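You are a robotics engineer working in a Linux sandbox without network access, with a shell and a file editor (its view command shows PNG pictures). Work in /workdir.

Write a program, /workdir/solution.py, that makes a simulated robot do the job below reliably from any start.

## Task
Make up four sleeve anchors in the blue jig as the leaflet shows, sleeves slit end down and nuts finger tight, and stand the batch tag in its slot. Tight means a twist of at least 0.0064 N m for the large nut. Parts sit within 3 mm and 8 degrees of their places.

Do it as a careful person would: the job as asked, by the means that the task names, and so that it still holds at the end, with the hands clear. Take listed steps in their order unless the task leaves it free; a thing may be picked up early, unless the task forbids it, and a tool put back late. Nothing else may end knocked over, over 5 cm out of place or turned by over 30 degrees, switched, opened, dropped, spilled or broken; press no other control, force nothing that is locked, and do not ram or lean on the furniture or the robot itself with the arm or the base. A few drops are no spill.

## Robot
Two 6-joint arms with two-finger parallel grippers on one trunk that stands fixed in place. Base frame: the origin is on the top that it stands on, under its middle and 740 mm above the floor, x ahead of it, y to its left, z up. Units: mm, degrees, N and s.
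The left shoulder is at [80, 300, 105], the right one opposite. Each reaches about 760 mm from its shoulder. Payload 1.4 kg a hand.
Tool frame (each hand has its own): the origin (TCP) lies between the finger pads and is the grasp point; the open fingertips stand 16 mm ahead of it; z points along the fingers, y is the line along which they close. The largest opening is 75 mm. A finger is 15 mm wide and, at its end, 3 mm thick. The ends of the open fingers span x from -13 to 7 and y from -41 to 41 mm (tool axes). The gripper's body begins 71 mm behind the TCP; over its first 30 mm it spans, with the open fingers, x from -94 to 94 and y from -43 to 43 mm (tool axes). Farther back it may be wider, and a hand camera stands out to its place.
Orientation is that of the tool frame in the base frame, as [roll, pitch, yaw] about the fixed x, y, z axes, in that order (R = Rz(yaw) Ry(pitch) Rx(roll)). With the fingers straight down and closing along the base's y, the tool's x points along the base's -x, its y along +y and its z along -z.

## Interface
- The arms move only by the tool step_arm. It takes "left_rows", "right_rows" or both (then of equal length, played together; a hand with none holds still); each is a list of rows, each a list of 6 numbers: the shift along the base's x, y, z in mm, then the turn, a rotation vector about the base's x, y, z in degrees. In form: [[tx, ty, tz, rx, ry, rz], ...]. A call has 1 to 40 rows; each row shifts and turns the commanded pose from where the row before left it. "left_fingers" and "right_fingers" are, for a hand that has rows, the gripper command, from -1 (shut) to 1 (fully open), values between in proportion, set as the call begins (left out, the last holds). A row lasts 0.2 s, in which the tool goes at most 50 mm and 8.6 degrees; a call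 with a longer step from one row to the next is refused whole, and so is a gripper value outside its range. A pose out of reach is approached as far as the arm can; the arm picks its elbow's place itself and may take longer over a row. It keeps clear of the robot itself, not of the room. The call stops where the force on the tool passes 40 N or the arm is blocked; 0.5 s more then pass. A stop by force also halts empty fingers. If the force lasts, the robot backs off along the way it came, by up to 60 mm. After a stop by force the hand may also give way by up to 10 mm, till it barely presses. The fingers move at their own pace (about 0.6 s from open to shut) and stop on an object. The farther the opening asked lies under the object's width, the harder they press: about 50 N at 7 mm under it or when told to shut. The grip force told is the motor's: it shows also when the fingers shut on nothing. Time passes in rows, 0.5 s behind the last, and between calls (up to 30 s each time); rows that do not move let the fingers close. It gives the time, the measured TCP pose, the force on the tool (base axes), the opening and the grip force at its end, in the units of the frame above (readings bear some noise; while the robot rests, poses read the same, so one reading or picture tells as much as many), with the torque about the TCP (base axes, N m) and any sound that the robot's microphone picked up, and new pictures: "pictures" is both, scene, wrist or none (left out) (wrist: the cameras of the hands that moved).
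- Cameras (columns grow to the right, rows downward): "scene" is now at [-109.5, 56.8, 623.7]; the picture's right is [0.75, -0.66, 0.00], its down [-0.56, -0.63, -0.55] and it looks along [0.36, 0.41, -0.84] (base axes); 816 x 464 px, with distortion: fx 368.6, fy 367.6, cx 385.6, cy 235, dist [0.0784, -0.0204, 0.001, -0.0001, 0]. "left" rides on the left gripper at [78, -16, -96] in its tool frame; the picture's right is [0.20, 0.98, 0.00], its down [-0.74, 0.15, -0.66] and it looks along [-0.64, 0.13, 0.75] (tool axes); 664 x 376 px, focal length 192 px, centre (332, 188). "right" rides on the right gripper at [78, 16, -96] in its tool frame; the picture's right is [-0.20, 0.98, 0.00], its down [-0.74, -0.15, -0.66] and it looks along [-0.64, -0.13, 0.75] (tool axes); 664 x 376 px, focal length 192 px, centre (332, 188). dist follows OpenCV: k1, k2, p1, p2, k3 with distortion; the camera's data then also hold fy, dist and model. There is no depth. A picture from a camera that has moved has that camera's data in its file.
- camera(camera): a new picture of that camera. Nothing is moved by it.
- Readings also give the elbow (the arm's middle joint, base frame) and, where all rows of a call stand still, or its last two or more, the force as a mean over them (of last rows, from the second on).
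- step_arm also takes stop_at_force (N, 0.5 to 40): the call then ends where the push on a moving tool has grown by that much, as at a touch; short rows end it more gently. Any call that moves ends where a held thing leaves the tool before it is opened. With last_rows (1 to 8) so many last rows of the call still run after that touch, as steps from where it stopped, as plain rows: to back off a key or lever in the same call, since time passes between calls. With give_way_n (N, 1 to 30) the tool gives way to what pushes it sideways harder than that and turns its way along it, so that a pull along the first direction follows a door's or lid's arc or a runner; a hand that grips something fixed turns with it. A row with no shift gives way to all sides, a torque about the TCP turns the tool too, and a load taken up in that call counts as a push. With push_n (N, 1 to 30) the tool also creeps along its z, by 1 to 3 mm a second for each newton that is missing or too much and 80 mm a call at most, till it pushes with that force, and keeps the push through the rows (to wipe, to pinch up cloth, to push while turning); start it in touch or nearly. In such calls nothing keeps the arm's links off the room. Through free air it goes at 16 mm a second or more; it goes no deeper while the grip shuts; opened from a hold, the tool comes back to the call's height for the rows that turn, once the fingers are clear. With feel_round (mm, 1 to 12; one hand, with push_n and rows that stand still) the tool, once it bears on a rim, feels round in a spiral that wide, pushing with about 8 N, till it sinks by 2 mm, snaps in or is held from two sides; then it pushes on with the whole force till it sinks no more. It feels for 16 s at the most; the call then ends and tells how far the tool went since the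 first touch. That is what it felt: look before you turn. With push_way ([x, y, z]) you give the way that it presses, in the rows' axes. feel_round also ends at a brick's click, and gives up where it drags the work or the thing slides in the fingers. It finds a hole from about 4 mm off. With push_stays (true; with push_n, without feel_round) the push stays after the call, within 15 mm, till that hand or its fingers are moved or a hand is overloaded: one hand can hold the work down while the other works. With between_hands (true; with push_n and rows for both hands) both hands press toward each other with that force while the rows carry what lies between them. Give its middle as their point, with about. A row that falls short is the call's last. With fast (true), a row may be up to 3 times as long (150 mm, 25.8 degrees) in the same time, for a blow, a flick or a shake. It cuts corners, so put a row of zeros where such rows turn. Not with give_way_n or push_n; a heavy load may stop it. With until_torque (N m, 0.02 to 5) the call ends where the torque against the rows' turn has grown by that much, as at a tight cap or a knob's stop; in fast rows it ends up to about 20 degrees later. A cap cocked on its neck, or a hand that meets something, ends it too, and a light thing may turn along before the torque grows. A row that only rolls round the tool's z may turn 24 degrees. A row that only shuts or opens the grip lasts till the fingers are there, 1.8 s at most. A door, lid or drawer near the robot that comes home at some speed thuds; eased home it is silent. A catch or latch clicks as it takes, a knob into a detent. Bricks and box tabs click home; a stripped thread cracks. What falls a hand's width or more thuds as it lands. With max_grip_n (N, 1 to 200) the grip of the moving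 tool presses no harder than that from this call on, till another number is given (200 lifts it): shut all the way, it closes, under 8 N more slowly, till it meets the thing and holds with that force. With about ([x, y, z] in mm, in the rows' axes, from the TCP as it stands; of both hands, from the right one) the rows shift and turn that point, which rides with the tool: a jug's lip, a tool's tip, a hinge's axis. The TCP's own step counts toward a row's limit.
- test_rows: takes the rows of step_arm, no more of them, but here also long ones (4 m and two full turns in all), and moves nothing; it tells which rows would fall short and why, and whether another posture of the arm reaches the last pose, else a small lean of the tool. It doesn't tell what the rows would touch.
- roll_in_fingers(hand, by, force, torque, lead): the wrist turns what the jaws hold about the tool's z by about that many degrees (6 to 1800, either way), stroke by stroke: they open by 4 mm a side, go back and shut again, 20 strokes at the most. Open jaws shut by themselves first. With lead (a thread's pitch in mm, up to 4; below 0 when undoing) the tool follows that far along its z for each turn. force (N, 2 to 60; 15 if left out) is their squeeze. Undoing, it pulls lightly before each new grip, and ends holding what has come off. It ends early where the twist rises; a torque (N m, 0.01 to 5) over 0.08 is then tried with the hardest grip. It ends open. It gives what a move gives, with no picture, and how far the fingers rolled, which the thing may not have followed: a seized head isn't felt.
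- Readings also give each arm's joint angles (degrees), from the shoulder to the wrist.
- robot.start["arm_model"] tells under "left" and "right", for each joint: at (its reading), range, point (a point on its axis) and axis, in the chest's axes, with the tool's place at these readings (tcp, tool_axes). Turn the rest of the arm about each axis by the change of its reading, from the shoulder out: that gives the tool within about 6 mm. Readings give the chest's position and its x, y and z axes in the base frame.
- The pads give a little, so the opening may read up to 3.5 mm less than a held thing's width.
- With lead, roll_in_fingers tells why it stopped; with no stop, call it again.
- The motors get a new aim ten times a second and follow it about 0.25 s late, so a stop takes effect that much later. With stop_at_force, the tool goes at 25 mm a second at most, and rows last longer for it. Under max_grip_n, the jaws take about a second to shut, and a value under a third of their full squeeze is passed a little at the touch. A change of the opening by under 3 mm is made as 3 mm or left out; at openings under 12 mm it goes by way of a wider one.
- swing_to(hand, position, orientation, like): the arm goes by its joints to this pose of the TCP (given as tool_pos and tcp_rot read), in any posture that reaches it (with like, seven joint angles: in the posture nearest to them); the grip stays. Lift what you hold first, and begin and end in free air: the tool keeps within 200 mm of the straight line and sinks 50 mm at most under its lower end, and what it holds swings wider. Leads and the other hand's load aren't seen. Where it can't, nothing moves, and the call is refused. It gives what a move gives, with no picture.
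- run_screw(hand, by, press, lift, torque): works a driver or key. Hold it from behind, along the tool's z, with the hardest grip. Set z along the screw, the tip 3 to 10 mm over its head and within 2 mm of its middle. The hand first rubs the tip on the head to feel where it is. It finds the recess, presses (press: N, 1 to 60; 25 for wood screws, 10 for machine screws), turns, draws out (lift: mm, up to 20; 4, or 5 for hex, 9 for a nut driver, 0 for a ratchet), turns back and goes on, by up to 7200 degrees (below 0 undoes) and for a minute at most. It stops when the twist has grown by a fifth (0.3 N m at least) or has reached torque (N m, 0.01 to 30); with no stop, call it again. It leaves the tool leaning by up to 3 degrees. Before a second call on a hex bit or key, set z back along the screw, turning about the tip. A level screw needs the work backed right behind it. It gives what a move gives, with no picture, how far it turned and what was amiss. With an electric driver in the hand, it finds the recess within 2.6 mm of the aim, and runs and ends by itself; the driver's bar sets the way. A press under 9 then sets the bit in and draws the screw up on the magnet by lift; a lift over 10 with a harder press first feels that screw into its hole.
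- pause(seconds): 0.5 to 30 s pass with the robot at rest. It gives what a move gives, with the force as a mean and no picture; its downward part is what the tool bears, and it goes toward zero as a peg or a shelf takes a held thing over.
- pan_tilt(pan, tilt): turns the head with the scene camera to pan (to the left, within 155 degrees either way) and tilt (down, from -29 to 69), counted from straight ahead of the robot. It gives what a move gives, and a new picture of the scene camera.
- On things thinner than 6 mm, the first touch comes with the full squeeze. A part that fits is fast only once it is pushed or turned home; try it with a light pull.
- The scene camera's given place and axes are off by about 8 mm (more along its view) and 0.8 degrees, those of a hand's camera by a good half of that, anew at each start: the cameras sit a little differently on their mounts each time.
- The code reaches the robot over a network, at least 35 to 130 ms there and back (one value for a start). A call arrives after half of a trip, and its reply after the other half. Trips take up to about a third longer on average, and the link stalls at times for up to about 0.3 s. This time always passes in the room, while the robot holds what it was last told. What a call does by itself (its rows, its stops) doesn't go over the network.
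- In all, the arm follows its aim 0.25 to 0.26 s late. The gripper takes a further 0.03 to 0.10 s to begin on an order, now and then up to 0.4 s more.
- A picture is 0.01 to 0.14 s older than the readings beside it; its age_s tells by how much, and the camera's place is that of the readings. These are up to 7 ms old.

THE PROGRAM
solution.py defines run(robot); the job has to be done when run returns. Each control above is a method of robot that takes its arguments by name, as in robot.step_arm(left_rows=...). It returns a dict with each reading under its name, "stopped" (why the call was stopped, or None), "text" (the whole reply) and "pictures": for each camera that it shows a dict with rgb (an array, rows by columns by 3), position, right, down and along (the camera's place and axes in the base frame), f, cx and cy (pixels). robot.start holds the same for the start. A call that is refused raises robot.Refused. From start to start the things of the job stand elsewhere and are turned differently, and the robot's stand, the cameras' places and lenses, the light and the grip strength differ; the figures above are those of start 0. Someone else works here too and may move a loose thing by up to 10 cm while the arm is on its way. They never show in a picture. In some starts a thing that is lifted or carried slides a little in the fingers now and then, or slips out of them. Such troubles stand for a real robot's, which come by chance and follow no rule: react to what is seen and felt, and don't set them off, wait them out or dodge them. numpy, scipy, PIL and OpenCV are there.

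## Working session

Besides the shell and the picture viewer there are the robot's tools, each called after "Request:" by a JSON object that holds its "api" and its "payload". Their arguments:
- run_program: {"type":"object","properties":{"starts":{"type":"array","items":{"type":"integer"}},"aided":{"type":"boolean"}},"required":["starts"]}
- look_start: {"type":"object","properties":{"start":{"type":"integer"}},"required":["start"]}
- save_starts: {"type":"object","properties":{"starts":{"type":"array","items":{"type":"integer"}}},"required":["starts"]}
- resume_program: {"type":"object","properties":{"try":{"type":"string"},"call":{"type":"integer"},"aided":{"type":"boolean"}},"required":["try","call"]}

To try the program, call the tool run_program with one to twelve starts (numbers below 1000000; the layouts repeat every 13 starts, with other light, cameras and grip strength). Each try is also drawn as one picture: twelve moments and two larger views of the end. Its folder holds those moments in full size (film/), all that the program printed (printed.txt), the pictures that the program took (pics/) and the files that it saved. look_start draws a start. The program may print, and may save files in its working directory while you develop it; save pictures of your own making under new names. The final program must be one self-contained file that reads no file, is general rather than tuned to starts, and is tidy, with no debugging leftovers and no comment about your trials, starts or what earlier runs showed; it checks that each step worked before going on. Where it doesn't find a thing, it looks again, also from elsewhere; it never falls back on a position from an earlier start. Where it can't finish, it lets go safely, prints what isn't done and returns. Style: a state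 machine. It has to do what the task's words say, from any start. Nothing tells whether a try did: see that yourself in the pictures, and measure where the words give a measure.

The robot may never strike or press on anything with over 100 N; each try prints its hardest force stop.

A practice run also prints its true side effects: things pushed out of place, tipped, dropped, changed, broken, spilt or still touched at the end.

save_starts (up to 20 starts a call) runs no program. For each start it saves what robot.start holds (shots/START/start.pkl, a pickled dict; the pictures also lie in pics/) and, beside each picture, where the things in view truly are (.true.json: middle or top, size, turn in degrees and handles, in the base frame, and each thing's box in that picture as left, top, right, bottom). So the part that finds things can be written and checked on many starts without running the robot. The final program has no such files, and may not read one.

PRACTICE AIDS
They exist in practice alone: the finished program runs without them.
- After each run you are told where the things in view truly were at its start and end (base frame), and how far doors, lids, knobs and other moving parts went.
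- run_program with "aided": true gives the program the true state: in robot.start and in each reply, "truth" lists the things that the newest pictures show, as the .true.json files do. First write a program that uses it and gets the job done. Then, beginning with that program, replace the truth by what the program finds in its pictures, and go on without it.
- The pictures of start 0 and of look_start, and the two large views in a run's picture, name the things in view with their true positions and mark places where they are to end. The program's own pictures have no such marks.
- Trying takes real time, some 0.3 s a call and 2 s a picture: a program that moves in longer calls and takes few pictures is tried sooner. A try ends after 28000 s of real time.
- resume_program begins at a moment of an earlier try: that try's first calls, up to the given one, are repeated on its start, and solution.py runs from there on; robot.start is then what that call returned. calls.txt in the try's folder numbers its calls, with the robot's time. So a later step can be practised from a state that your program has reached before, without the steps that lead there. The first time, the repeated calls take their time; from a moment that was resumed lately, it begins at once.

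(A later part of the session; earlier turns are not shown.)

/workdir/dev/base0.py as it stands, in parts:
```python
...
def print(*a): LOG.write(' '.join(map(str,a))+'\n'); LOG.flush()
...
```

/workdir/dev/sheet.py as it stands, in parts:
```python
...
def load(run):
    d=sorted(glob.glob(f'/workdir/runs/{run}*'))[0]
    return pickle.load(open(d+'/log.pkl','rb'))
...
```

```bash
cd /workdir; ls; ls dev runs; wc -l dev/*.py kin.py; cat kin.py dev/kin.py 2>/dev/null
```

```text
dev
kin.py
pics
runs
shots
solution.py
start0
tmp
dev:
an2.py
ba.py
base0.py
e1.py
e2.py
e3.py
e4.py
sheet.py
t1.py
t2.py
t3.py
t4.py
t5.py
t6.py
t7.py
vis0.py

runs:
002_start1
003_start0
004_start1
005_start1
006_start1
007_start0
007_start11
007_start3
007_start6
007_start9
008_start4
   12 dev/an2.py
   35 dev/ba.py
   43 dev/base0.py
   18 dev/e1.py
   21 dev/e2.py
   20 dev/e3.py
   14 dev/e4.py
   26 dev/sheet.py
   16 dev/t1.py
   18 dev/t2.py
   39 dev/t3.py
   33 dev/t4.py
    8 dev/t5.py
   12 dev/t6.py
   37 dev/t7.py
  125 dev/vis0.py
   35 kin.py
  512 total
import numpy as np, pickle
from scipy.spatial.transform import Rotation as Rot
from scipy.optimize import least_squares
S=pickle.load(open('/workdir/shots/0/start.pkl','rb'))
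M=S['arm_model']['left']
IDX=[0,1,3,4,5,6]
def fk(q,M=M):
    R=np.array(M['tool_axes']).T; p=np.array(M['tcp'],float)
    for i in IDX[::-1]:
        ax=np.array(M['axis'][i]); ax=ax/np.linalg.norm(ax); c=np.array(M['point'][i])
        Q=Rot.from_rotvec(ax*np.radians(q[i]-M['at'][i])).as_matrix()
        p=c+Q@(p-c); R=Q@R
    return p+[0,0,105],R
def ik(p,R,q0=None):
    q0=np.array(M['at'] if q0 is None else q0,float)
    def f(x):
        q=q0.copy(); q[IDX]=x
        a,B=fk(q)
        return np.r_[a-p,Rot.from_matrix(B@R.T).as_rotvec()*200]
    s=least_squares(f,q0[IDX]); q=q0.copy(); q[IDX]=s.x
    return q,np.abs(s.fun).max()
DOWN=np.diag([-1.,1,-1])
if __name__=='__main__':
    np.set_printoptions(precision=1,suppress=True)
    for r in [100,130,150,180,220,260,300,350,400,450,500]:
        out=[]
        for tilt in [0,10,20,30]:
            R=Rot.from_euler('y',-tilt,degrees=True).as_matrix()@DOWN
            best=None
            for z in range(0,400,5):
                q,e=ik(np.array([60+r,300,z]),R)
                if e<0.5 and all(M['range'][i][0]<=q[i]<=M['range'][i][1] for i in IDX): best=z
            out.append(best)
        q,e=ik(np.array([60+r,300,100]),DOWN)
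        print(r,out,q)
```

```bash
cd /workdir; cat dev/base0.py; cat dev/vis0.py
```

```text
import numpy as np, pickle, time, cv2
from scipy.spatial.transform import Rotation as Rot
np.set_printoptions(precision=1,suppress=True,linewidth=200)
DOWN=np.diag([-1.,1,-1]); BASE=np.array([60.,300.])
def Rz(a): return Rot.from_euler('z',a,degrees=True).as_matrix()
def Ry(a): return Rot.from_euler('y',a,degrees=True).as_matrix()
def bearing(p): return np.degrees(np.arctan2(p[1]-BASE[1],p[0]-BASE[0]))
def ori(p,tilt=0,roll=0):
    return Rz(bearing(p))@Ry(-tilt)@Rz(roll)@DOWN
def polar(r,a,z): return np.array([60+r*np.cos(np.radians(a)),300+r*np.sin(np.radians(a)),z])
def angles(p,R): return Rot.from_matrix(Rz(-bearing(p))@R@DOWN).as_euler('YXZ',degrees=True)
LOG=open('dev.txt','w')
def print(*a): LOG.write(' '.join(map(str,a))+'\n'); LOG.flush()
class Arm:
    def __init__(s,robot):
        s.robot=robot; s.log=[]; s.take(robot.start,'start'); s.cp,s.cR=s.p.copy(),s.R.copy()
    def take(s,r,tag=''):
        s.r=r; s.p=np.array(r['left_tool_pos']); s.R=Rot.from_euler('xyz',r['left_tcp_rot'],degrees=True).as_matrix()
        d=dict(r); d['tag']=tag; d['cmd']=(getattr(s,'cp',s.p).copy(),getattr(s,'cR',s.R).copy()); s.log.append(d)
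        return r
    def go(s,p,R,tag='',step=25,turn=7,settle=2,**kw):
        p=np.array(p,float)
        a0,a1=bearing(s.cp),bearing(p); r0,r1=np.linalg.norm(s.cp[:2]-BASE),np.linalg.norm(p[:2]-BASE)
        e0,e1=angles(s.cp,s.cR),angles(p,R)
        d=np.linalg.norm([r1-r0,p[2]-s.cp[2],np.radians(a1-a0)*max(r0,r1)])
        n=int(max(1,np.ceil(d/step),np.ceil((abs(a1-a0+e1[2]-e0[2])+np.linalg.norm((e1-e0)[:2]))/turn)))
        rows=[]; pp,RR=s.cp,s.cR
        for i in range(1,n+1):
            t=i/n; a=a0+(a1-a0)*t
            q=polar(r0+(r1-r0)*t,a,s.cp[2]+(p[2]-s.cp[2])*t); Q=Rz(a)@Rot.from_euler('YXZ',e0+(e1-e0)*t,degrees=True).as_matrix()@DOWN
            rows.append([float(v) for v in np.r_[q-pp,np.degrees(Rot.from_matrix(Q@RR.T).as_rotvec())]]); pp,RR=q,Q
        rows+=[[0]*6]*settle
        s.cp,s.cR=p,R
        while len(rows)>40:
            s.robot.step_arm(left_rows=rows[:40]); rows=rows[40:]
        r=s.take(s.robot.step_arm(left_rows=rows,**kw),tag)
        e=np.degrees(Rot.from_matrix(s.R@R.T).as_rotvec())
        bad=[l for l in r['text'].split('\n') if 'reach' in l]
        print(f"{tag:6s} t={r['time']:.1f} cmd {p} err {s.p-p} rot {e} q {np.array(r['left_joint angles'])[[0,1,3,4,5,6]]} F {np.array(r['left_ft_force'])} w {r['left_gripper_width']} {r['stopped'] or ''}", bad or '')
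        if bad or r['stopped']: s.cp,s.cR=s.p.copy(),s.R.copy()
        return r
    def save(s):
        pickle.dump(s.log,open('log.pkl','wb'))
import numpy as np, cv2
from scipy.spatial.transform import Rotation as Rot
def pose(R=None,t=(0,0,0)):
    T=np.eye(4); T[:3,3]=t
    if R is not None: T[:3,:3]=R
    return T
def rotz(a): return Rot.from_euler('z',a,degrees=True).as_matrix()
def apply(T,X): return np.asarray(X,float)@T[:3,:3].T+T[:3,3]
inv=np.linalg.inv
class Picture:
    def __init__(s,d):
        s.rgb=d['rgb']; s.f,s.c=d['f'],np.array([d['cx'],d['cy']])-0.5
        U,_,V=np.linalg.svd(np.c_[d['right'],d['down'],d['along']]); s.T=pose(U@V,d['position'])
        s.img=cv2.GaussianBlur(s.rgb.astype(np.float32),(0,0),0.6)
        l=np.log(s.img+6); warm=l[...,0]-l[...,2]; green=l[...,1]-(l[...,0]+l[...,2])/2
        top=(green>np.percentile(green,85)); s.warm=warm-np.median(warm[top]); s.green=green
    def project(s,Xc): return s.f*Xc[...,:2]/np.maximum(Xc[...,2:],1)+s.c
    def sample(s,img,uv): return cv2.remap(img,uv[...,0].astype(np.float32),uv[...,1].astype(np.float32),cv2.INTER_LINEAR,borderMode=cv2.BORDER_REPLICATE)
def line(a,b,n):
    a,b=np.asarray(a,float),np.asarray(b,float); t=(np.arange(n)[:,None]+.5)/n
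    return a+(b-a)*t,np.tile((b-a)/np.linalg.norm(b-a),(n,1))
def circle(x,y,z,r,n):
    a=np.arange(n)*2*np.pi/n
    return np.c_[x+r*np.cos(a),y+r*np.sin(a),np.full(n,z)],np.c_[-np.sin(a),np.cos(a),np.zeros(n)]
class Box:
    def __init__(s,lo,hi,n=None,base=True): s.lo,s.hi=np.array(lo,float),np.array(hi,float); s.n=n or np.maximum(2,np.round((s.hi-s.lo)/4)).astype(int); s.base=base
    def corners(s): return np.array([[x,y,z] for x in (s.lo[0],s.hi[0]) for y in (s.lo[1],s.hi[1]) for z in (s.lo[2],s.hi[2])])
    def edges(s,eye):
        C=s.corners(); return [line(C[i],C[i+b],s.n[k]) for k,b in enumerate((4,2)) for i in range(8) if not i&b and (s.lo[2]==0 or i&1)]
    def hides(s,eye,X):
        d=X-eye; d=np.where(abs(d)<1e-9,1e-9,d); a,b=(s.lo+.2-eye)/d,(s.hi-.2-eye)/d
        t0,t1=np.minimum(a,b).max(1),np.maximum(a,b).min(1); return (t0<t1)&(t0<1)&(t1>0)
class Rod:
    def __init__(s,x,y,r,z0,z1,n=None,cap=True): s.c,s.r,s.z0,s.z1=np.array([x,y],float),r,z0,z1; s.n=n or max(1,int((z1-z0)/3)); s.cap=cap
    def corners(s): return np.vstack([circle(*s.c,z,s.r,16)[0] for z in (s.z0,s.z1)])
    def edges(s,eye):
        d=eye[:2]-s.c; D=np.linalg.norm(d); out=[circle(*s.c,s.z1,s.r,20)] if s.cap else []
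        for sg in (1,-1):
            a=np.arctan2(d[1],d[0])+sg*np.arccos(min(1,s.r/D)); p=s.c+s.r*np.array([np.cos(a),np.sin(a)])
            out.append(line([*p,s.z0],[*p,s.z1],s.n))
        return out
    def hides(s,eye,X):
        d=X-eye; o=eye[:2]-s.c; A=(d[:,:2]**2).sum(1)+1e-9; B=d[:,:2]@o; q=B*B-A*(o@o-(s.r-.2)**2); h=np.sqrt(np.maximum(q,0))
        dz=np.where(abs(d[:,2])<1e-9,1e-9,d[:,2]); a,b=(s.z0-eye[2])/dz,(s.z1-.2-eye[2])/dz
        t0,t1=np.maximum((-B-h)/A,np.minimum(a,b)),np.minimum((-B+h)/A,np.maximum(a,b)); return (q>0)&(t0<t1)&(t0<1)&(t1>0)
class Rim:
    def __init__(s,e): s.e=e
    def corners(s): return s.e[0]
    def edges(s,eye): return [s.e]
    def hides(s,eye,X): return np.zeros(len(X),bool)
def all_edges(model,eye):
    E=[(x,t,np.full(len(x),k)) for k,m in enumerate(model) for x,t in m.edges(eye)]
    return [np.concatenate(c) for c in zip(*E)]
def visible(pic,model,T,mask=None):
    eye=inv(T)[:3,3]; X,D,K=all_edges(model,eye); Xc=apply(T,X); uv=pic.project(Xc); h,w=pic.warm.shape
    ok=(Xc[:,2]>20)&(uv[:,0]>4)&(uv[:,0]<w-5)&(uv[:,1]>4)&(uv[:,1]<h-5)
    Y=X+np.array([[0,0,2.5*isinstance(m,Rim)] for m in model])[K]
    for m in model: ok&=~m.hides(eye,Y)
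    if mask is not None: ok[ok]=mask[uv[ok,1].round().astype(int),uv[ok,0].round().astype(int)]==0
    i=np.flatnonzero(ok); d=pic.project(apply(T,X[i]+.1*D[i]))-uv[i]; d/=np.linalg.norm(d,axis=1,keepdims=True)+1e-12
    return i,X[i],uv[i],np.c_[d[:,1],-d[:,0]],K[i]
def silhouette(pic,model,T):
    m=np.zeros(pic.warm.shape,np.uint8)
    for s in model:
        C=apply(T,s.corners()); C=C[C[:,2]>5]
        if len(C)>2: cv2.fillConvexPoly(m,cv2.convexHull((pic.project(C)*16).round().astype(np.int32)),1,shift=4)
    return m
def profiles(pic,img,uv,n,reach,step=.5):
    s=np.arange(-reach,reach+.01,step); t=n[:,::-1]*[1,-1]
    return s,sum(pic.sample(img,(uv+k*t)[:,None]+s[None,:,None]*n[:,None]) for k in (-1,0,1))/3
def peak(s,g,w):
    inner=g[:,1:-1]; top=(inner>=g[:,:-2])&(inner>g[:,2:]); k=np.argmax(np.where(top,inner*w[1:-1],-1),1)+1; r=np.arange(len(g))
    a,b,c=g[r,k-1],g[r,k],g[r,k+1]
    return s[k]+(s[1]-s[0])*np.clip(.5*(a-c)/np.minimum(a-2*b+c,-1e-9),-1,1),np.where(top.any(1),b,0)
def match_outline(pic,model,T,sign,reach,mask):
    i,X,uv,n,K=visible(pic,model,T,mask); sil=silhouette(pic,model,T).astype(np.float32)
    a,b=pic.sample(sil,uv[:,None]+n[:,None]*np.array([-2.,2])[None,:,None]).T
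    k=abs(a-b)>.8; n=n*np.sign(a-b)[:,None]; i,X,uv,n=i[k],X[k],uv[k],n[k]
    if not len(i): return i,X,uv,n,np.zeros(0)
    s,p=profiles(pic,np.clip((sign*pic.warm-.2)/.3,0,1),uv,n,reach+3,1.)
    c=np.cumsum(p,1); g=(2*c[:,3:-3]-c[:,:-6]-c[:,6:])/3; s=s[3:-3]+.5
    d,q=peak(s,g,np.exp(-.5*(s/reach)**2)); q=q>.4; hit=uv+n*d[:,None]
    if mask is not None: q&=pic.sample(mask,(hit+2*n)[:,None])[:,0]==0
    return i,X,hit,n,q*1.
def match_edges(pic,model,T,reach,mask):
    i,X,uv,n,K=visible(pic,model,T,mask)
    s,p=profiles(pic,pic.img,uv,n,reach+1); g=np.linalg.norm(p[:,2:]-p[:,:-2],axis=2); s=s[1:-1]
    foot=X[:,2]==0; w=np.ones(len(X))
    if foot.any():
        p=profiles(pic,pic.warm,uv[foot],n[foot],reach+1)[1]; g[foot]=60*abs(p[:,2:]-p[:,:-2])
        top=X[foot]+[[0,0,model[k].hi[2]] for k in K[foot]]; w[foot]=.5*(abs(((pic.project(apply(T,top))-uv[foot])*n[foot]).sum(1))>4)
    d,q=peak(s,g,np.exp(-.5*(s/(.6*reach))**2))
    return i,X,uv+n*d[:,None],n,w*np.clip((q-4)/12,0,1)
def nudge(T,x,pivot):
    R=Rot.from_rotvec(x[3:]).as_matrix(); return pose(R,x[:3]+pivot-R@pivot)@T
def solve(pic,T,T0,X,hit,n,w,scale,sig,pivot):
    for _ in range(4):
        Xc=apply(T,X); r=((pic.project(Xc)-hit)*n).sum(1)
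        g=np.c_[n,-(n*Xc[:,:2]).sum(1)/Xc[:,2]]*pic.f/Xc[:,2:]; J=np.c_[g,np.cross(Xc-pivot,g)]
        W=w/(1+(r/scale)**2)**2/scale**2/4
        D=T@inv(T0); e=np.r_[apply(D,pivot)-pivot,Rot.from_matrix(D[:3,:3]).as_rotvec()]
        H=J.T@(J*W[:,None])+np.diag(1/sig**2); T=nudge(T,-np.linalg.solve(H,J.T@(W*r)+e/sig**2),pivot)
    return T,r,H
def track(pic,model,T0,sign,mask=None,reaches=(30,20,12,6,4),sig=(15,4),fine=(3,2.5,2,2)):
    T=T0; pivot=np.array([0,0,120.]); sg=np.r_[[sig[0]]*3,[np.radians(sig[1])]*3]
    for k in reaches:
        i,X,hit,n,w=match_outline(pic,model,T,sign,k,mask); T,r,H=solve(pic,T,T0,X,hit,n,w,k/2.5,sg,pivot)
    for k in fine:
        i,X,hit,n,w=match_edges(pic,model,T,k,mask); T,r,H=solve(pic,T,T0,X,hit,n,w,k/3,sg,pivot)
    return T,(i,X,hit,n,w,r,H)
def draw(pic,model,T,mask=None,s=2,res=None):
    im=cv2.resize(pic.rgb,None,fx=s,fy=s,interpolation=cv2.INTER_CUBIC)
    for p in visible(pic,model,T,mask)[2]: cv2.circle(im,tuple(((p+.5)*s*16-8).round().astype(int).tolist()),12,(255,0,0),-1,cv2.LINE_AA,4)
    return im
def bolt_holder(hr=9.):
    m=[Box([-108,-52,0],[108,52,34])]
    for u in (-84,-28,28,84): m+=[Rod(u,30,6,34,107),Rod(u,-30,8,34,84),Rim(circle(u,30,34,hr,16)),Rim(circle(u,-30,34,hr,16))]
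    return m
def nut_holder():
    m=[Box([-132,-56,0],[132,56,14])]
    for u in (-62,-6,50,106): m+=[Rod(u,-28,12,23,25.5)]
    return m
def crude_mask():
    m=np.zeros((376,664),np.uint8)
    cv2.fillPoly(m,[np.array([[272,146],[287,146],[262,285],[372,280],[378,164],[400,164],[500,290],[470,376],[190,376],[155,262]])],1); return m
```

```bash
cd /workdir; cat dev/ba.py dev/t3.py dev/t4.py dev/t7.py dev/sheet.py dev/e4.py; python3 -c "
import pickle
S=pickle.load(open('shots/0/start.pkl','rb'))
print(S.keys()); print(S['arm_model']['left']); print({k:(v if k!='rgb' else v.shape) for k,v in S['pictures']['scene'].items()})
"
```

```text
import sys; sys.path[:0]=['dev','.']
from sheet import *; from vis0 import *
from scipy.optimize import least_squares
def bundle(make,D,free,pics,Ts,masks,rounds=(3,2.5,2,1.5)):
    D=dict(D)
    for reach in rounds:
        model=make(D); M=[match_edges(p,model,T,reach,m) for p,T,m in zip(pics,Ts,masks)]
        for it in range(3):
            n=len(free); H=np.eye(n+6*len(pics))*1e-3; g=np.zeros(len(H)); rs=[]
            models=[make(D)]+[make({**D,k:D[k]+1e-3}) for k in free]
            for j,(p,T,(i,X,hit,nn,w)) in enumerate(zip(pics,Ts,M)):
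                eye=inv(T)[:3,3]; R=[((p.project(apply(T,all_edges(m,eye)[0][i]))-hit)*nn).sum(1) for m in models]
                r=R[0]; Xc=apply(T,all_edges(models[0],eye)[0][i]); gg=np.c_[nn,-(nn*Xc[:,:2]).sum(1)/Xc[:,2]]*p.f/Xc[:,2:]
                J=np.c_[(np.array(R[1:])-r).T/1e-3,gg,np.cross(Xc,gg)]; W=w/(1+(r/(reach/3))**2)**2
                ix=np.r_[np.arange(n),n+6*j+np.arange(6)]; H[np.ix_(ix,ix)]+=J.T@(J*W[:,None]); g[ix]+=J.T@(W*r); rs.append(np.median(abs(r)))
            x=-np.linalg.solve(H,g)
            for k,v in zip(free,x): D[k]+=v
            Ts=[nudge(T,x[n+6*j:n+6*j+6],np.zeros(3)) for j,T in enumerate(Ts)]
    print({k:round(float(D[k]),2) for k in free}); print(np.round(rs,2))
    return D,Ts
def jig(D):
    g=type('o',(),D)
    m=[Box([-g.hw,-g.b0,0],[g.hw,g.b1,g.h],[12,56,6]),Box([-g.pw,-g.p0,0],[g.pw,-g.b0+1,g.ph],[12,6,2]),Box([-g.pw,g.b1-1,0],[g.pw,g.p1,g.ph],[12,18,2]),Box([g.sx0,g.sy0,g.ph],[g.sx1,g.sy1,g.sh],[4,16,4])]
    P=[[g.ix0,g.iy0,g.sh],[g.ix1,g.iy0,g.sh],[g.ix1,g.iy1,g.sh],[g.ix0,g.iy1,g.sh]]
    m+=[Rim(line(P[k],P[(k+1)%4],[2,14][k%2])) for k in range(4)]
    for u in (-84,-28,28,84): m+=[Rim(circle(0,u,g.h-g.ch,g.hr,24))]
    return m
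if __name__=='__main__':
    L=load('005'); mask=crude_mask()
    D=dict(hw=23,b0=112,b1=112,h=34,ph=8,pw=23,p0=136,p1=182,sx0=-18,sx1=-2,sy0=119,sy1=178,sh=23,ix0=-13,ix1=-7,iy0=122,iy1=174,ch=1.5,hr=8.7)
    TJ=pose(None,[215,310,0]); pics=[Picture(L[k]['pictures']['left']) for k in [2,3,4,5,6,7,8,9,10,12,13,20,22]]
    Ts=[track(p,jig(D),inv(p.T)@TJ,-1,mask)[0] for p in pics]
    for _ in range(2): D,Ts=bundle(jig,D,list(D),pics,Ts,[mask]*len(pics))
    def z(j,x,y,w=200,h=125,s=4): return draw(pics[j],jig(D),Ts[j],mask,s)[y*s:(y+h)*s,x*s:(x+w)*s]
    sheet([z(6,220,90),z(7,220,60),z(3,150,0),z(3,400,60),z(4,270,80),z(9,460,0)],'tmp/a.png')
import sys; sys.path[:0]=['dev','.']
from ba import *; import json
np.set_printoptions(precision=1,suppress=True,linewidth=200)
DJ=dict(hw=23.5,b0=114,b1=114,h=35.2,ph=8.7,pw=23.5,p0=138.1,p1=184.5,sx0=-18.5,sx1=-2.5,sy0=120.3,sy1=180.9,sh=24.1,ix0=-13.1,ix1=-7.1,iy0=124,iy1=177.1,ch=1.3,hr=8.26)
mask=crude_mask(); MJ=jig(DJ)
def truth_poses(L):
    TB=TN=None; W={};B={}
    for d in L:
        for t in d.get('truth',[]):
            if t['name']=='batch tag': TN=pose(rotz(t['yaw']-90),[*t['centre'][:2],0])@pose(None,[120,0,0]); tag=t['centre'][:2]
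            if t['name']=='large washer': W[tuple(t['centre'][:2])]=1
            if t['name']=='long anchor bolt': B[tuple(t['centre'][:2])]=1
    def fit(P,U,v):
        P=np.array(sorted(P)); d=np.polyfit(U,P,1); R=rotz(np.degrees(np.arctan2(d[0,1],d[0,0]))); return pose(R,[*d[1],0])@pose(None,[0,-v,0])
    return fit(B,[-84,-28,28,84],30),(fit(W,[-62,-6,50,106],-28) if len(W)==4 else TN)
def score(res): return (res[4]*np.exp(-.5*(res[5]/.5)**2)).sum()/max(len(res[4]),1)
def best(pic,model,T0,sign):
    out=[]
    for rx in (0,-3,3):
        for sig in ((15,4),(15,1.5)):
            T,res=track(pic,model,nudge(T0,np.r_[0,0,0,np.radians(rx),0,0],np.array([0,0,120.])),sign,mask,sig=sig); out.append((score(res),T,res))
    return max(out,key=lambda o:o[0])
if __name__=='__main__':
  ALL={}
  for st in (0,3,6,9,11):
    L=load(f'007_start{st}'); TB,TN=truth_poses(L); obs=[]; TJ=None
    for k,d in enumerate(L):
        if d['tag'] not in('finger','jig','bh','nh'): continue
        pic=Picture(d['pictures']['left'])
        if TJ is None:
            v,u=np.nonzero((pic.warm<-.5)[:170]); r=np.c_[(u-332)/pic.f,(v-188)/pic.f,np.ones(len(u))]@pic.T[:3,:3].T; P=pic.T[:3,3]+r*((30-pic.T[2,3])/r[:,2:])
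            P=P[np.linalg.norm(P-np.median(P,0),axis=1)<250]; (cx,cy),(w,h),a=cv2.minAreaRect(P[:,:2].astype(np.float32)); a=(a+45)%90-45
            TJ=pose(rotz(a),[cx,cy,0])@pose(None,[0,-23,0]); print(st,'jig',TJ[:2,3],a)
        name={'finger':'jig'}.get(d['tag'],d['tag']); model,TO,sg={'jig':(MJ,TJ,-1),'bh':(bolt_holder(),TB,1),'nh':(nut_holder(),TN,1)}[name]
        sc,T,res=best(pic,model,inv(pic.T)@TO,sg)
        obs.append(dict(k=k,name=name,T=T,H=res[6],score=sc,n=len(res[4]),cam=pic.T,q=np.array(d['left_joint angles']),tool=pose(Rot.from_euler('xyz',d['left_tcp_rot'],degrees=True).as_matrix(),d['left_tool_pos'])))
    print(np.round([o['score']*100 for o in obs]))
    ALL[st]=dict(obs=obs,TB=TB,TN=TN,TJ=TJ,M=L[0]['arm_model']['left'])
  pickle.dump(ALL,open('tmp/obs.pkl','wb'))
import sys; sys.path[:0]=['dev','.']
from t3 import *; import kin
ALL=pickle.load(open('tmp/obs.pkl','rb'))
def six(x): return pose(Rot.from_rotvec(np.radians(x[3:])).as_matrix(),x[:3])
pv=np.array([0,0,120.]); PLAY=np.diag(np.r_[[.5]*3,np.radians([.2]*3)]**2)
def predict(A,o,x):
    q=o['q'].copy(); q[kin.IDX]+=x[6:12]; T=pose(None,[60,300,0])@six(x[:6])@pose(None,[-60,-300,0])@pose(*kin.fk(q)[::-1])
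    C=T@pose(None,x[12:15])@A['mount']@six(np.r_[0,0,0,x[15:18]])
    TO={'jig':A['TJ']@six([x[18],x[19],0,0,0,x[20]]),'bh':A['TB']@six([x[21],x[22],0,0,0,x[23]]),'nh':A['TN']@six([x[24],x[25],0,0,0,x[26]])}[o['name']]
    return inv(C)@TO
def err(A,o,x):
    D=predict(A,o,x)@inv(o['T']); return np.r_[apply(D,pv)-pv,Rot.from_matrix(D[:3,:3]).as_rotvec()]
def fit(A):
    obs=[o for o in A['obs'] if o['score']>.35 and o['n']>150]
    for o in obs: o['W']=np.linalg.cholesky(inv(inv(o['H'])*4+PLAY)).T
    def res(x): return np.r_[np.concatenate([o['W']@err(A,o,x) for o in obs]),x/np.r_[[10]*3,[2]*3,[3]*6,[5]*3,[.4]*3,30,30,10,.4,.4,.3,.4,.4,.3]]
    A['x']=least_squares(res,A.get('x',np.zeros(27)),loss='cauchy',max_nfev=15).x
if __name__=='__main__':
  P=[];TS=[]
  for st,A in ALL.items():
    L=load(f'007_start{st}'); A['mount']=inv(A['obs'][0]['tool'])@A['obs'][0]['cam']
    for o in A['obs']: o['q']=kin.ik(o['tool'][:3,3],o['tool'][:3,:3],o['q'])[0]
    for it in range(2):
        fit(A)
        for o in A['obs']:
            pic=Picture(L[o['k']]['pictures']['left']); model,sg={'jig':(MJ,-1),'bh':(bolt_holder(),1),'nh':(nut_holder(),1)}[o['name']]
            o['T'],res=track(pic,model,predict(A,o,A['x']),sg,mask,reaches=(),sig=(3,1),fine=(4,3,2,2,1.5)); o['H']=res[6]; o['score']=score(res)
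    fit(A); x=A['x']; Rm=A['mount'][:3,:3]
    E=np.array([np.r_[Rm@e[:3],Rm@np.degrees(e[3:])] for e in [err(A,o,x) for o in A['obs']]])
    print(st,'base',x[:6],'joints',x[6:12],'mount',x[12:18],'jig',(A['TJ']@six([x[18],x[19],0,0,0,x[20]]))[:2,3],round(np.degrees(np.arctan2(A['TJ'][1,0],A['TJ'][0,0]))+x[20],2)); print('   mad',np.round(np.median(abs(E),0)*1.48,2).tolist())
    if st in(0,):
        for o,e in zip(A['obs'],E): print('   ',o['k'],o['name'],e,round(o['score'],2),o['q'][kin.IDX])
  pickle.dump(ALL,open('tmp/obs2.pkl','wb'))
import sys; sys.path[:0]=['dev','.']
from t3 import *
ALL=pickle.load(open('tmp/obs2.pkl','rb')); M0=ALL[9]['mount']
def six(x): return pose(Rot.from_rotvec(np.radians(x[3:])).as_matrix(),x[:3])
def fingers(D,w):
    g=type('o',(),D); E=[]
    for s in (1,-1):
        P=lambda x,y,z:[x,s*(w/2+y),z]
        E+=[line(P(g.xn,g.t0,g.zt),P(g.xk,g.tk,g.zk),10),line(P(g.xk,g.tk,g.zk),P(g.xe,g.te,-38),12),line(P(g.xn,.4,g.zt),P(g.xn,g.t0-.4,g.zt),2)]
        if s>0 or w>42: E+=[line(P(g.xf,g.e,g.zt-1),P(g.xg,g.e2,-25),16)]
        if s>0 and w>20: E+=[line(P(g.xn-2,g.e,g.zt),P(g.xf+1,g.e,g.zt),3)]
    return [Rim(e) for e in E]
D=dict(xn=7,zt=16,t0=2.5,xk=7,tk=7,zk=-10,xe=7,te=23,xf=-2,xg=-36,e=0,e2=0)
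free=['t0','xk','tk','zk','xe','te','xf','xg','e','e2']
sts=list(ALL); data=[]
for j,st in enumerate(sts):
    L=load(f'007_start{st}')
    for k in range(2,6): data.append((j,Picture(L[k]['pictures']['left']),L[k]['left_gripper_width']))
X=np.zeros((5,6))
def T_of(x): return inv(pose(None,x[:3])@M0@six(np.r_[0,0,0,x[3:]]))
def match(pic,model,T,reach):
    i,Xp,uv,n,K=visible(pic,model,T); s,p=profiles(pic,np.log(pic.img.mean(2)+30),uv,n,reach+1); g=abs(p[:,2:]-p[:,:-2]); s=s[1:-1]
    d,q=peak(s,g,np.exp(-.5*(s/reach)**2))
    if reach<3:
        s,p=profiles(pic,pic.img,uv+n*d[:,None],n,2.5); g=np.linalg.norm(p[:,2:]-p[:,:-2],axis=2); d=d+peak(s[1:-1],g,s[1:-1]*0+1)[0]
    return i,uv+n*d[:,None],n,np.clip(q/.15,0,1)
for reach in (14,10,6,4,3,2,2):
    MM=[match(p,fingers(D,w),T_of(X[j]),reach) for j,p,w in data]
    fr=free if reach<8 else []
    def res(v):
        DD={**D,**dict(zip(fr,v[30:]))}; out=[]
        for (j,p,w),(i,hit,n,q) in zip(data,MM): out.append(q*((p.project(apply(T_of(v[6*j:6*j+6]),all_edges(fingers(DD,w),None)[0][i]))-hit)*n).sum(1)/(reach/4))
        return np.r_[np.concatenate(out),(v[:30].reshape(5,6)/[8,8,8,.2,.2,.2]).ravel()]
    s=least_squares(res,np.r_[X.ravel(),[D[k] for k in fr]],loss='cauchy',max_nfev=8); X=s.x[:30].reshape(5,6); D.update(zip(fr,s.x[30:]))
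print({k:round(float(v),2) for k,v in D.items()},np.median(abs(s.fun))*.5); np.set_printoptions(precision=2)
for j,st in enumerate(sts): print(st,X[j],ALL[st]['x'][12:18])
sheet([draw(p,fingers(D,w),T_of(X[j]),None,4)[540:1100,750:1950] for j,p,w in [data[0],data[14],data[9]]],'tmp/a.png',1)
import sys,pickle,cv2,numpy as np,glob
def load(run):
    d=sorted(glob.glob(f'/workdir/runs/{run}*'))[0]
    return pickle.load(open(d+'/log.pkl','rb'))
def sheet(ims,out,cols=2,labels=None):
    ims=[i.copy() for i in ims]
    if labels:
        for i,l in zip(ims,labels): cv2.putText(i,str(l),(4,16),0,0.5,(255,255,0),1)
    while len(ims)%cols: ims.append(np.zeros_like(ims[0]))
    cv2.imwrite(out,np.vstack([np.hstack(ims[j:j+cols]) for j in range(0,len(ims),cols)])[:,:,::-1])
if __name__=='__main__':
    L=load(sys.argv[1]); idx=eval(sys.argv[2]); cam=sys.argv[3] if len(sys.argv)>3 else 'left'
    idx=[i for i in idx if i<len(L) and cam in L[i].get('pictures',{})]
    sheet([L[i]['pictures'][cam]['rgb'] for i in idx],'/workdir/tmp/a.png',3 if len(idx)>6 else 2,[f"{i} {L[i]['tag']}" for i in idx])
COL=[(200,0,0),(0,140,0),(0,0,220),(200,140,0),(160,0,160),(0,160,160)]
def plot(series,title='',w=800,h=260,x=None):
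    im=np.full((h,w,3),255,np.uint8); S=[np.asarray(s,float) for s in series]
    lo,hi=min(np.nanmin(s) for s in S),max(np.nanmax(s) for s in S); hi+=1e-6
    for t in np.linspace(lo,hi,5):
        y=int(h-15-(t-lo)/(hi-lo)*(h-30)); cv2.line(im,(50,y),(w,y),(220,220,220)); cv2.putText(im,f'{t:.2f}',(0,y+4),0,0.4,(0,0,0))
    for k,s in enumerate(S):
        xs=np.arange(len(s)) if x is None else np.asarray(x,float)
        P=np.c_[55+(xs-xs.min())/(np.ptp(xs)+1e-9)*(w-65),h-15-(s-lo)/(hi-lo)*(h-30)].astype(np.int32)
        if x is None: cv2.polylines(im,[P],False,COL[k%6],1,cv2.LINE_AA)
        for p in P: cv2.circle(im,tuple(map(int,p)),2,COL[k%6],-1)
    cv2.putText(im,title,(60,12),0,0.5,(0,0,0)); return im
def run(robot):
    A=Arm(robot)
    p=polar(220,0,140); A.go(p,ori(p))
    def ok(p,R):
        w=np.degrees(Rot.from_matrix(R@A.cR.T).as_rotvec())
        t=robot.test_rows(left_rows=[[*map(float,p-A.cp),*map(float,w)]])['text']
        return '.' if 'every row' in t else ('B' if 'body' in t or 'itself' in t else ('4' if 'joint 4' in t else '?'))
    for r in (154,176):
      for tilt in (0,12,20,28):
        for yaw in (0,35,60,-35,-60):
            if tilt==0 and yaw: continue
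            R=Rz(yaw)@Ry(-tilt)@DOWN
            print(r,tilt,yaw,''.join(ok(polar(r,0,z),R) for z in range(50,215,15)))
    A.save()
dict_keys(['stopped', 'text', 'time', 'left_tool_pos', 'left_tcp_rot', 'left_ft_force', 'left_wrist_torque', 'left_gripper_width', 'left_finger_force', 'left_joint angles', 'left_elbow', 'right_tool_pos', 'right_tcp_rot', 'right_ft_force', 'right_wrist_torque', 'right_gripper_width', 'right_finger_force', 'right_joint angles', 'right_elbow', 'chest position', 'chest axes', 'head pan, tilt', 'pictures', 'arm_model'])
{'at': [0.46, 25.56, 0.0, 72.67, 82.48, 89.54, 0.54], 'range': [[-148.0, 173.0], [-88.0, 118.0], [0.0, 0.0], [2.0, 175.0], [-88.0, 88.0], [2.0, 178.0], [-118.0, 118.0]], 'point': [[60.0, 300.0, -40.9], [80.0, 299.8, 0.0], [80.0, 299.8, 0.0], [193.9, 298.9, 238.2], [445.0, 296.9, 262.5], [483.6, 296.6, 188.0], [443.6, 296.6, 153.2]], 'axis': [[0.0, 0.0, -1.0], [0.0081, 1.0, 0.0], [0.0, 0.0, 0.0], [0.0081, 1.0, 0.0], [0.0081, 1.0, 0.0], [0.9999, -0.0081, -0.0123], [0.0124, 0.0079, 0.9999]], 'slides': [False, False, False, False, False, False, False], 'tcp': [398.0, 295.5, 22.8], 'tool_axes': [[-0.9999, -0.0013, 0.0124], [-0.0014, 1.0, -0.0079], [-0.0124, -0.0079, -0.9999]]}
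{'position': array([-109.5,   56.8,  623.7]), 'right': array([ 0.7477, -0.664 ,  0.    ]), 'down': array([-0.5553, -0.6253, -0.5483]), 'along': array([ 0.3641,  0.41  , -0.8363]), 'f': 368.6, 'cx': 385.6, 'cy': 235.0, 'fy': 367.6, 'dist': array([ 0.0784, -0.0204,  0.001 , -0.0001,  0.    ]), 'model': 'radial', 'age_s': 0.043, 'rgb': (464, 816, 3)}
```

View /workdir/start0/pics/000_scene.png

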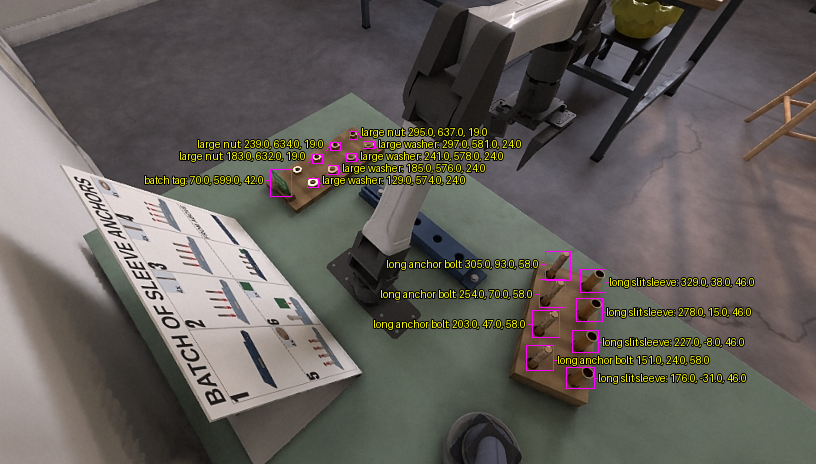

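View /workdir/start0/pics/000_left.png

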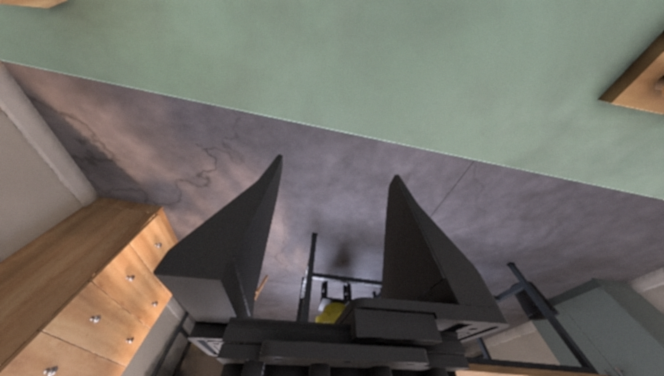

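```bash
cd /workdir; cat runs/007_start0/dev.txt | cut -c1-200; python3 dev/sheet.py 007_start0 "[2,8,14,17,21,24]"
```

```text
cat: runs/007_start0/dev.txt: No such file or directory
```

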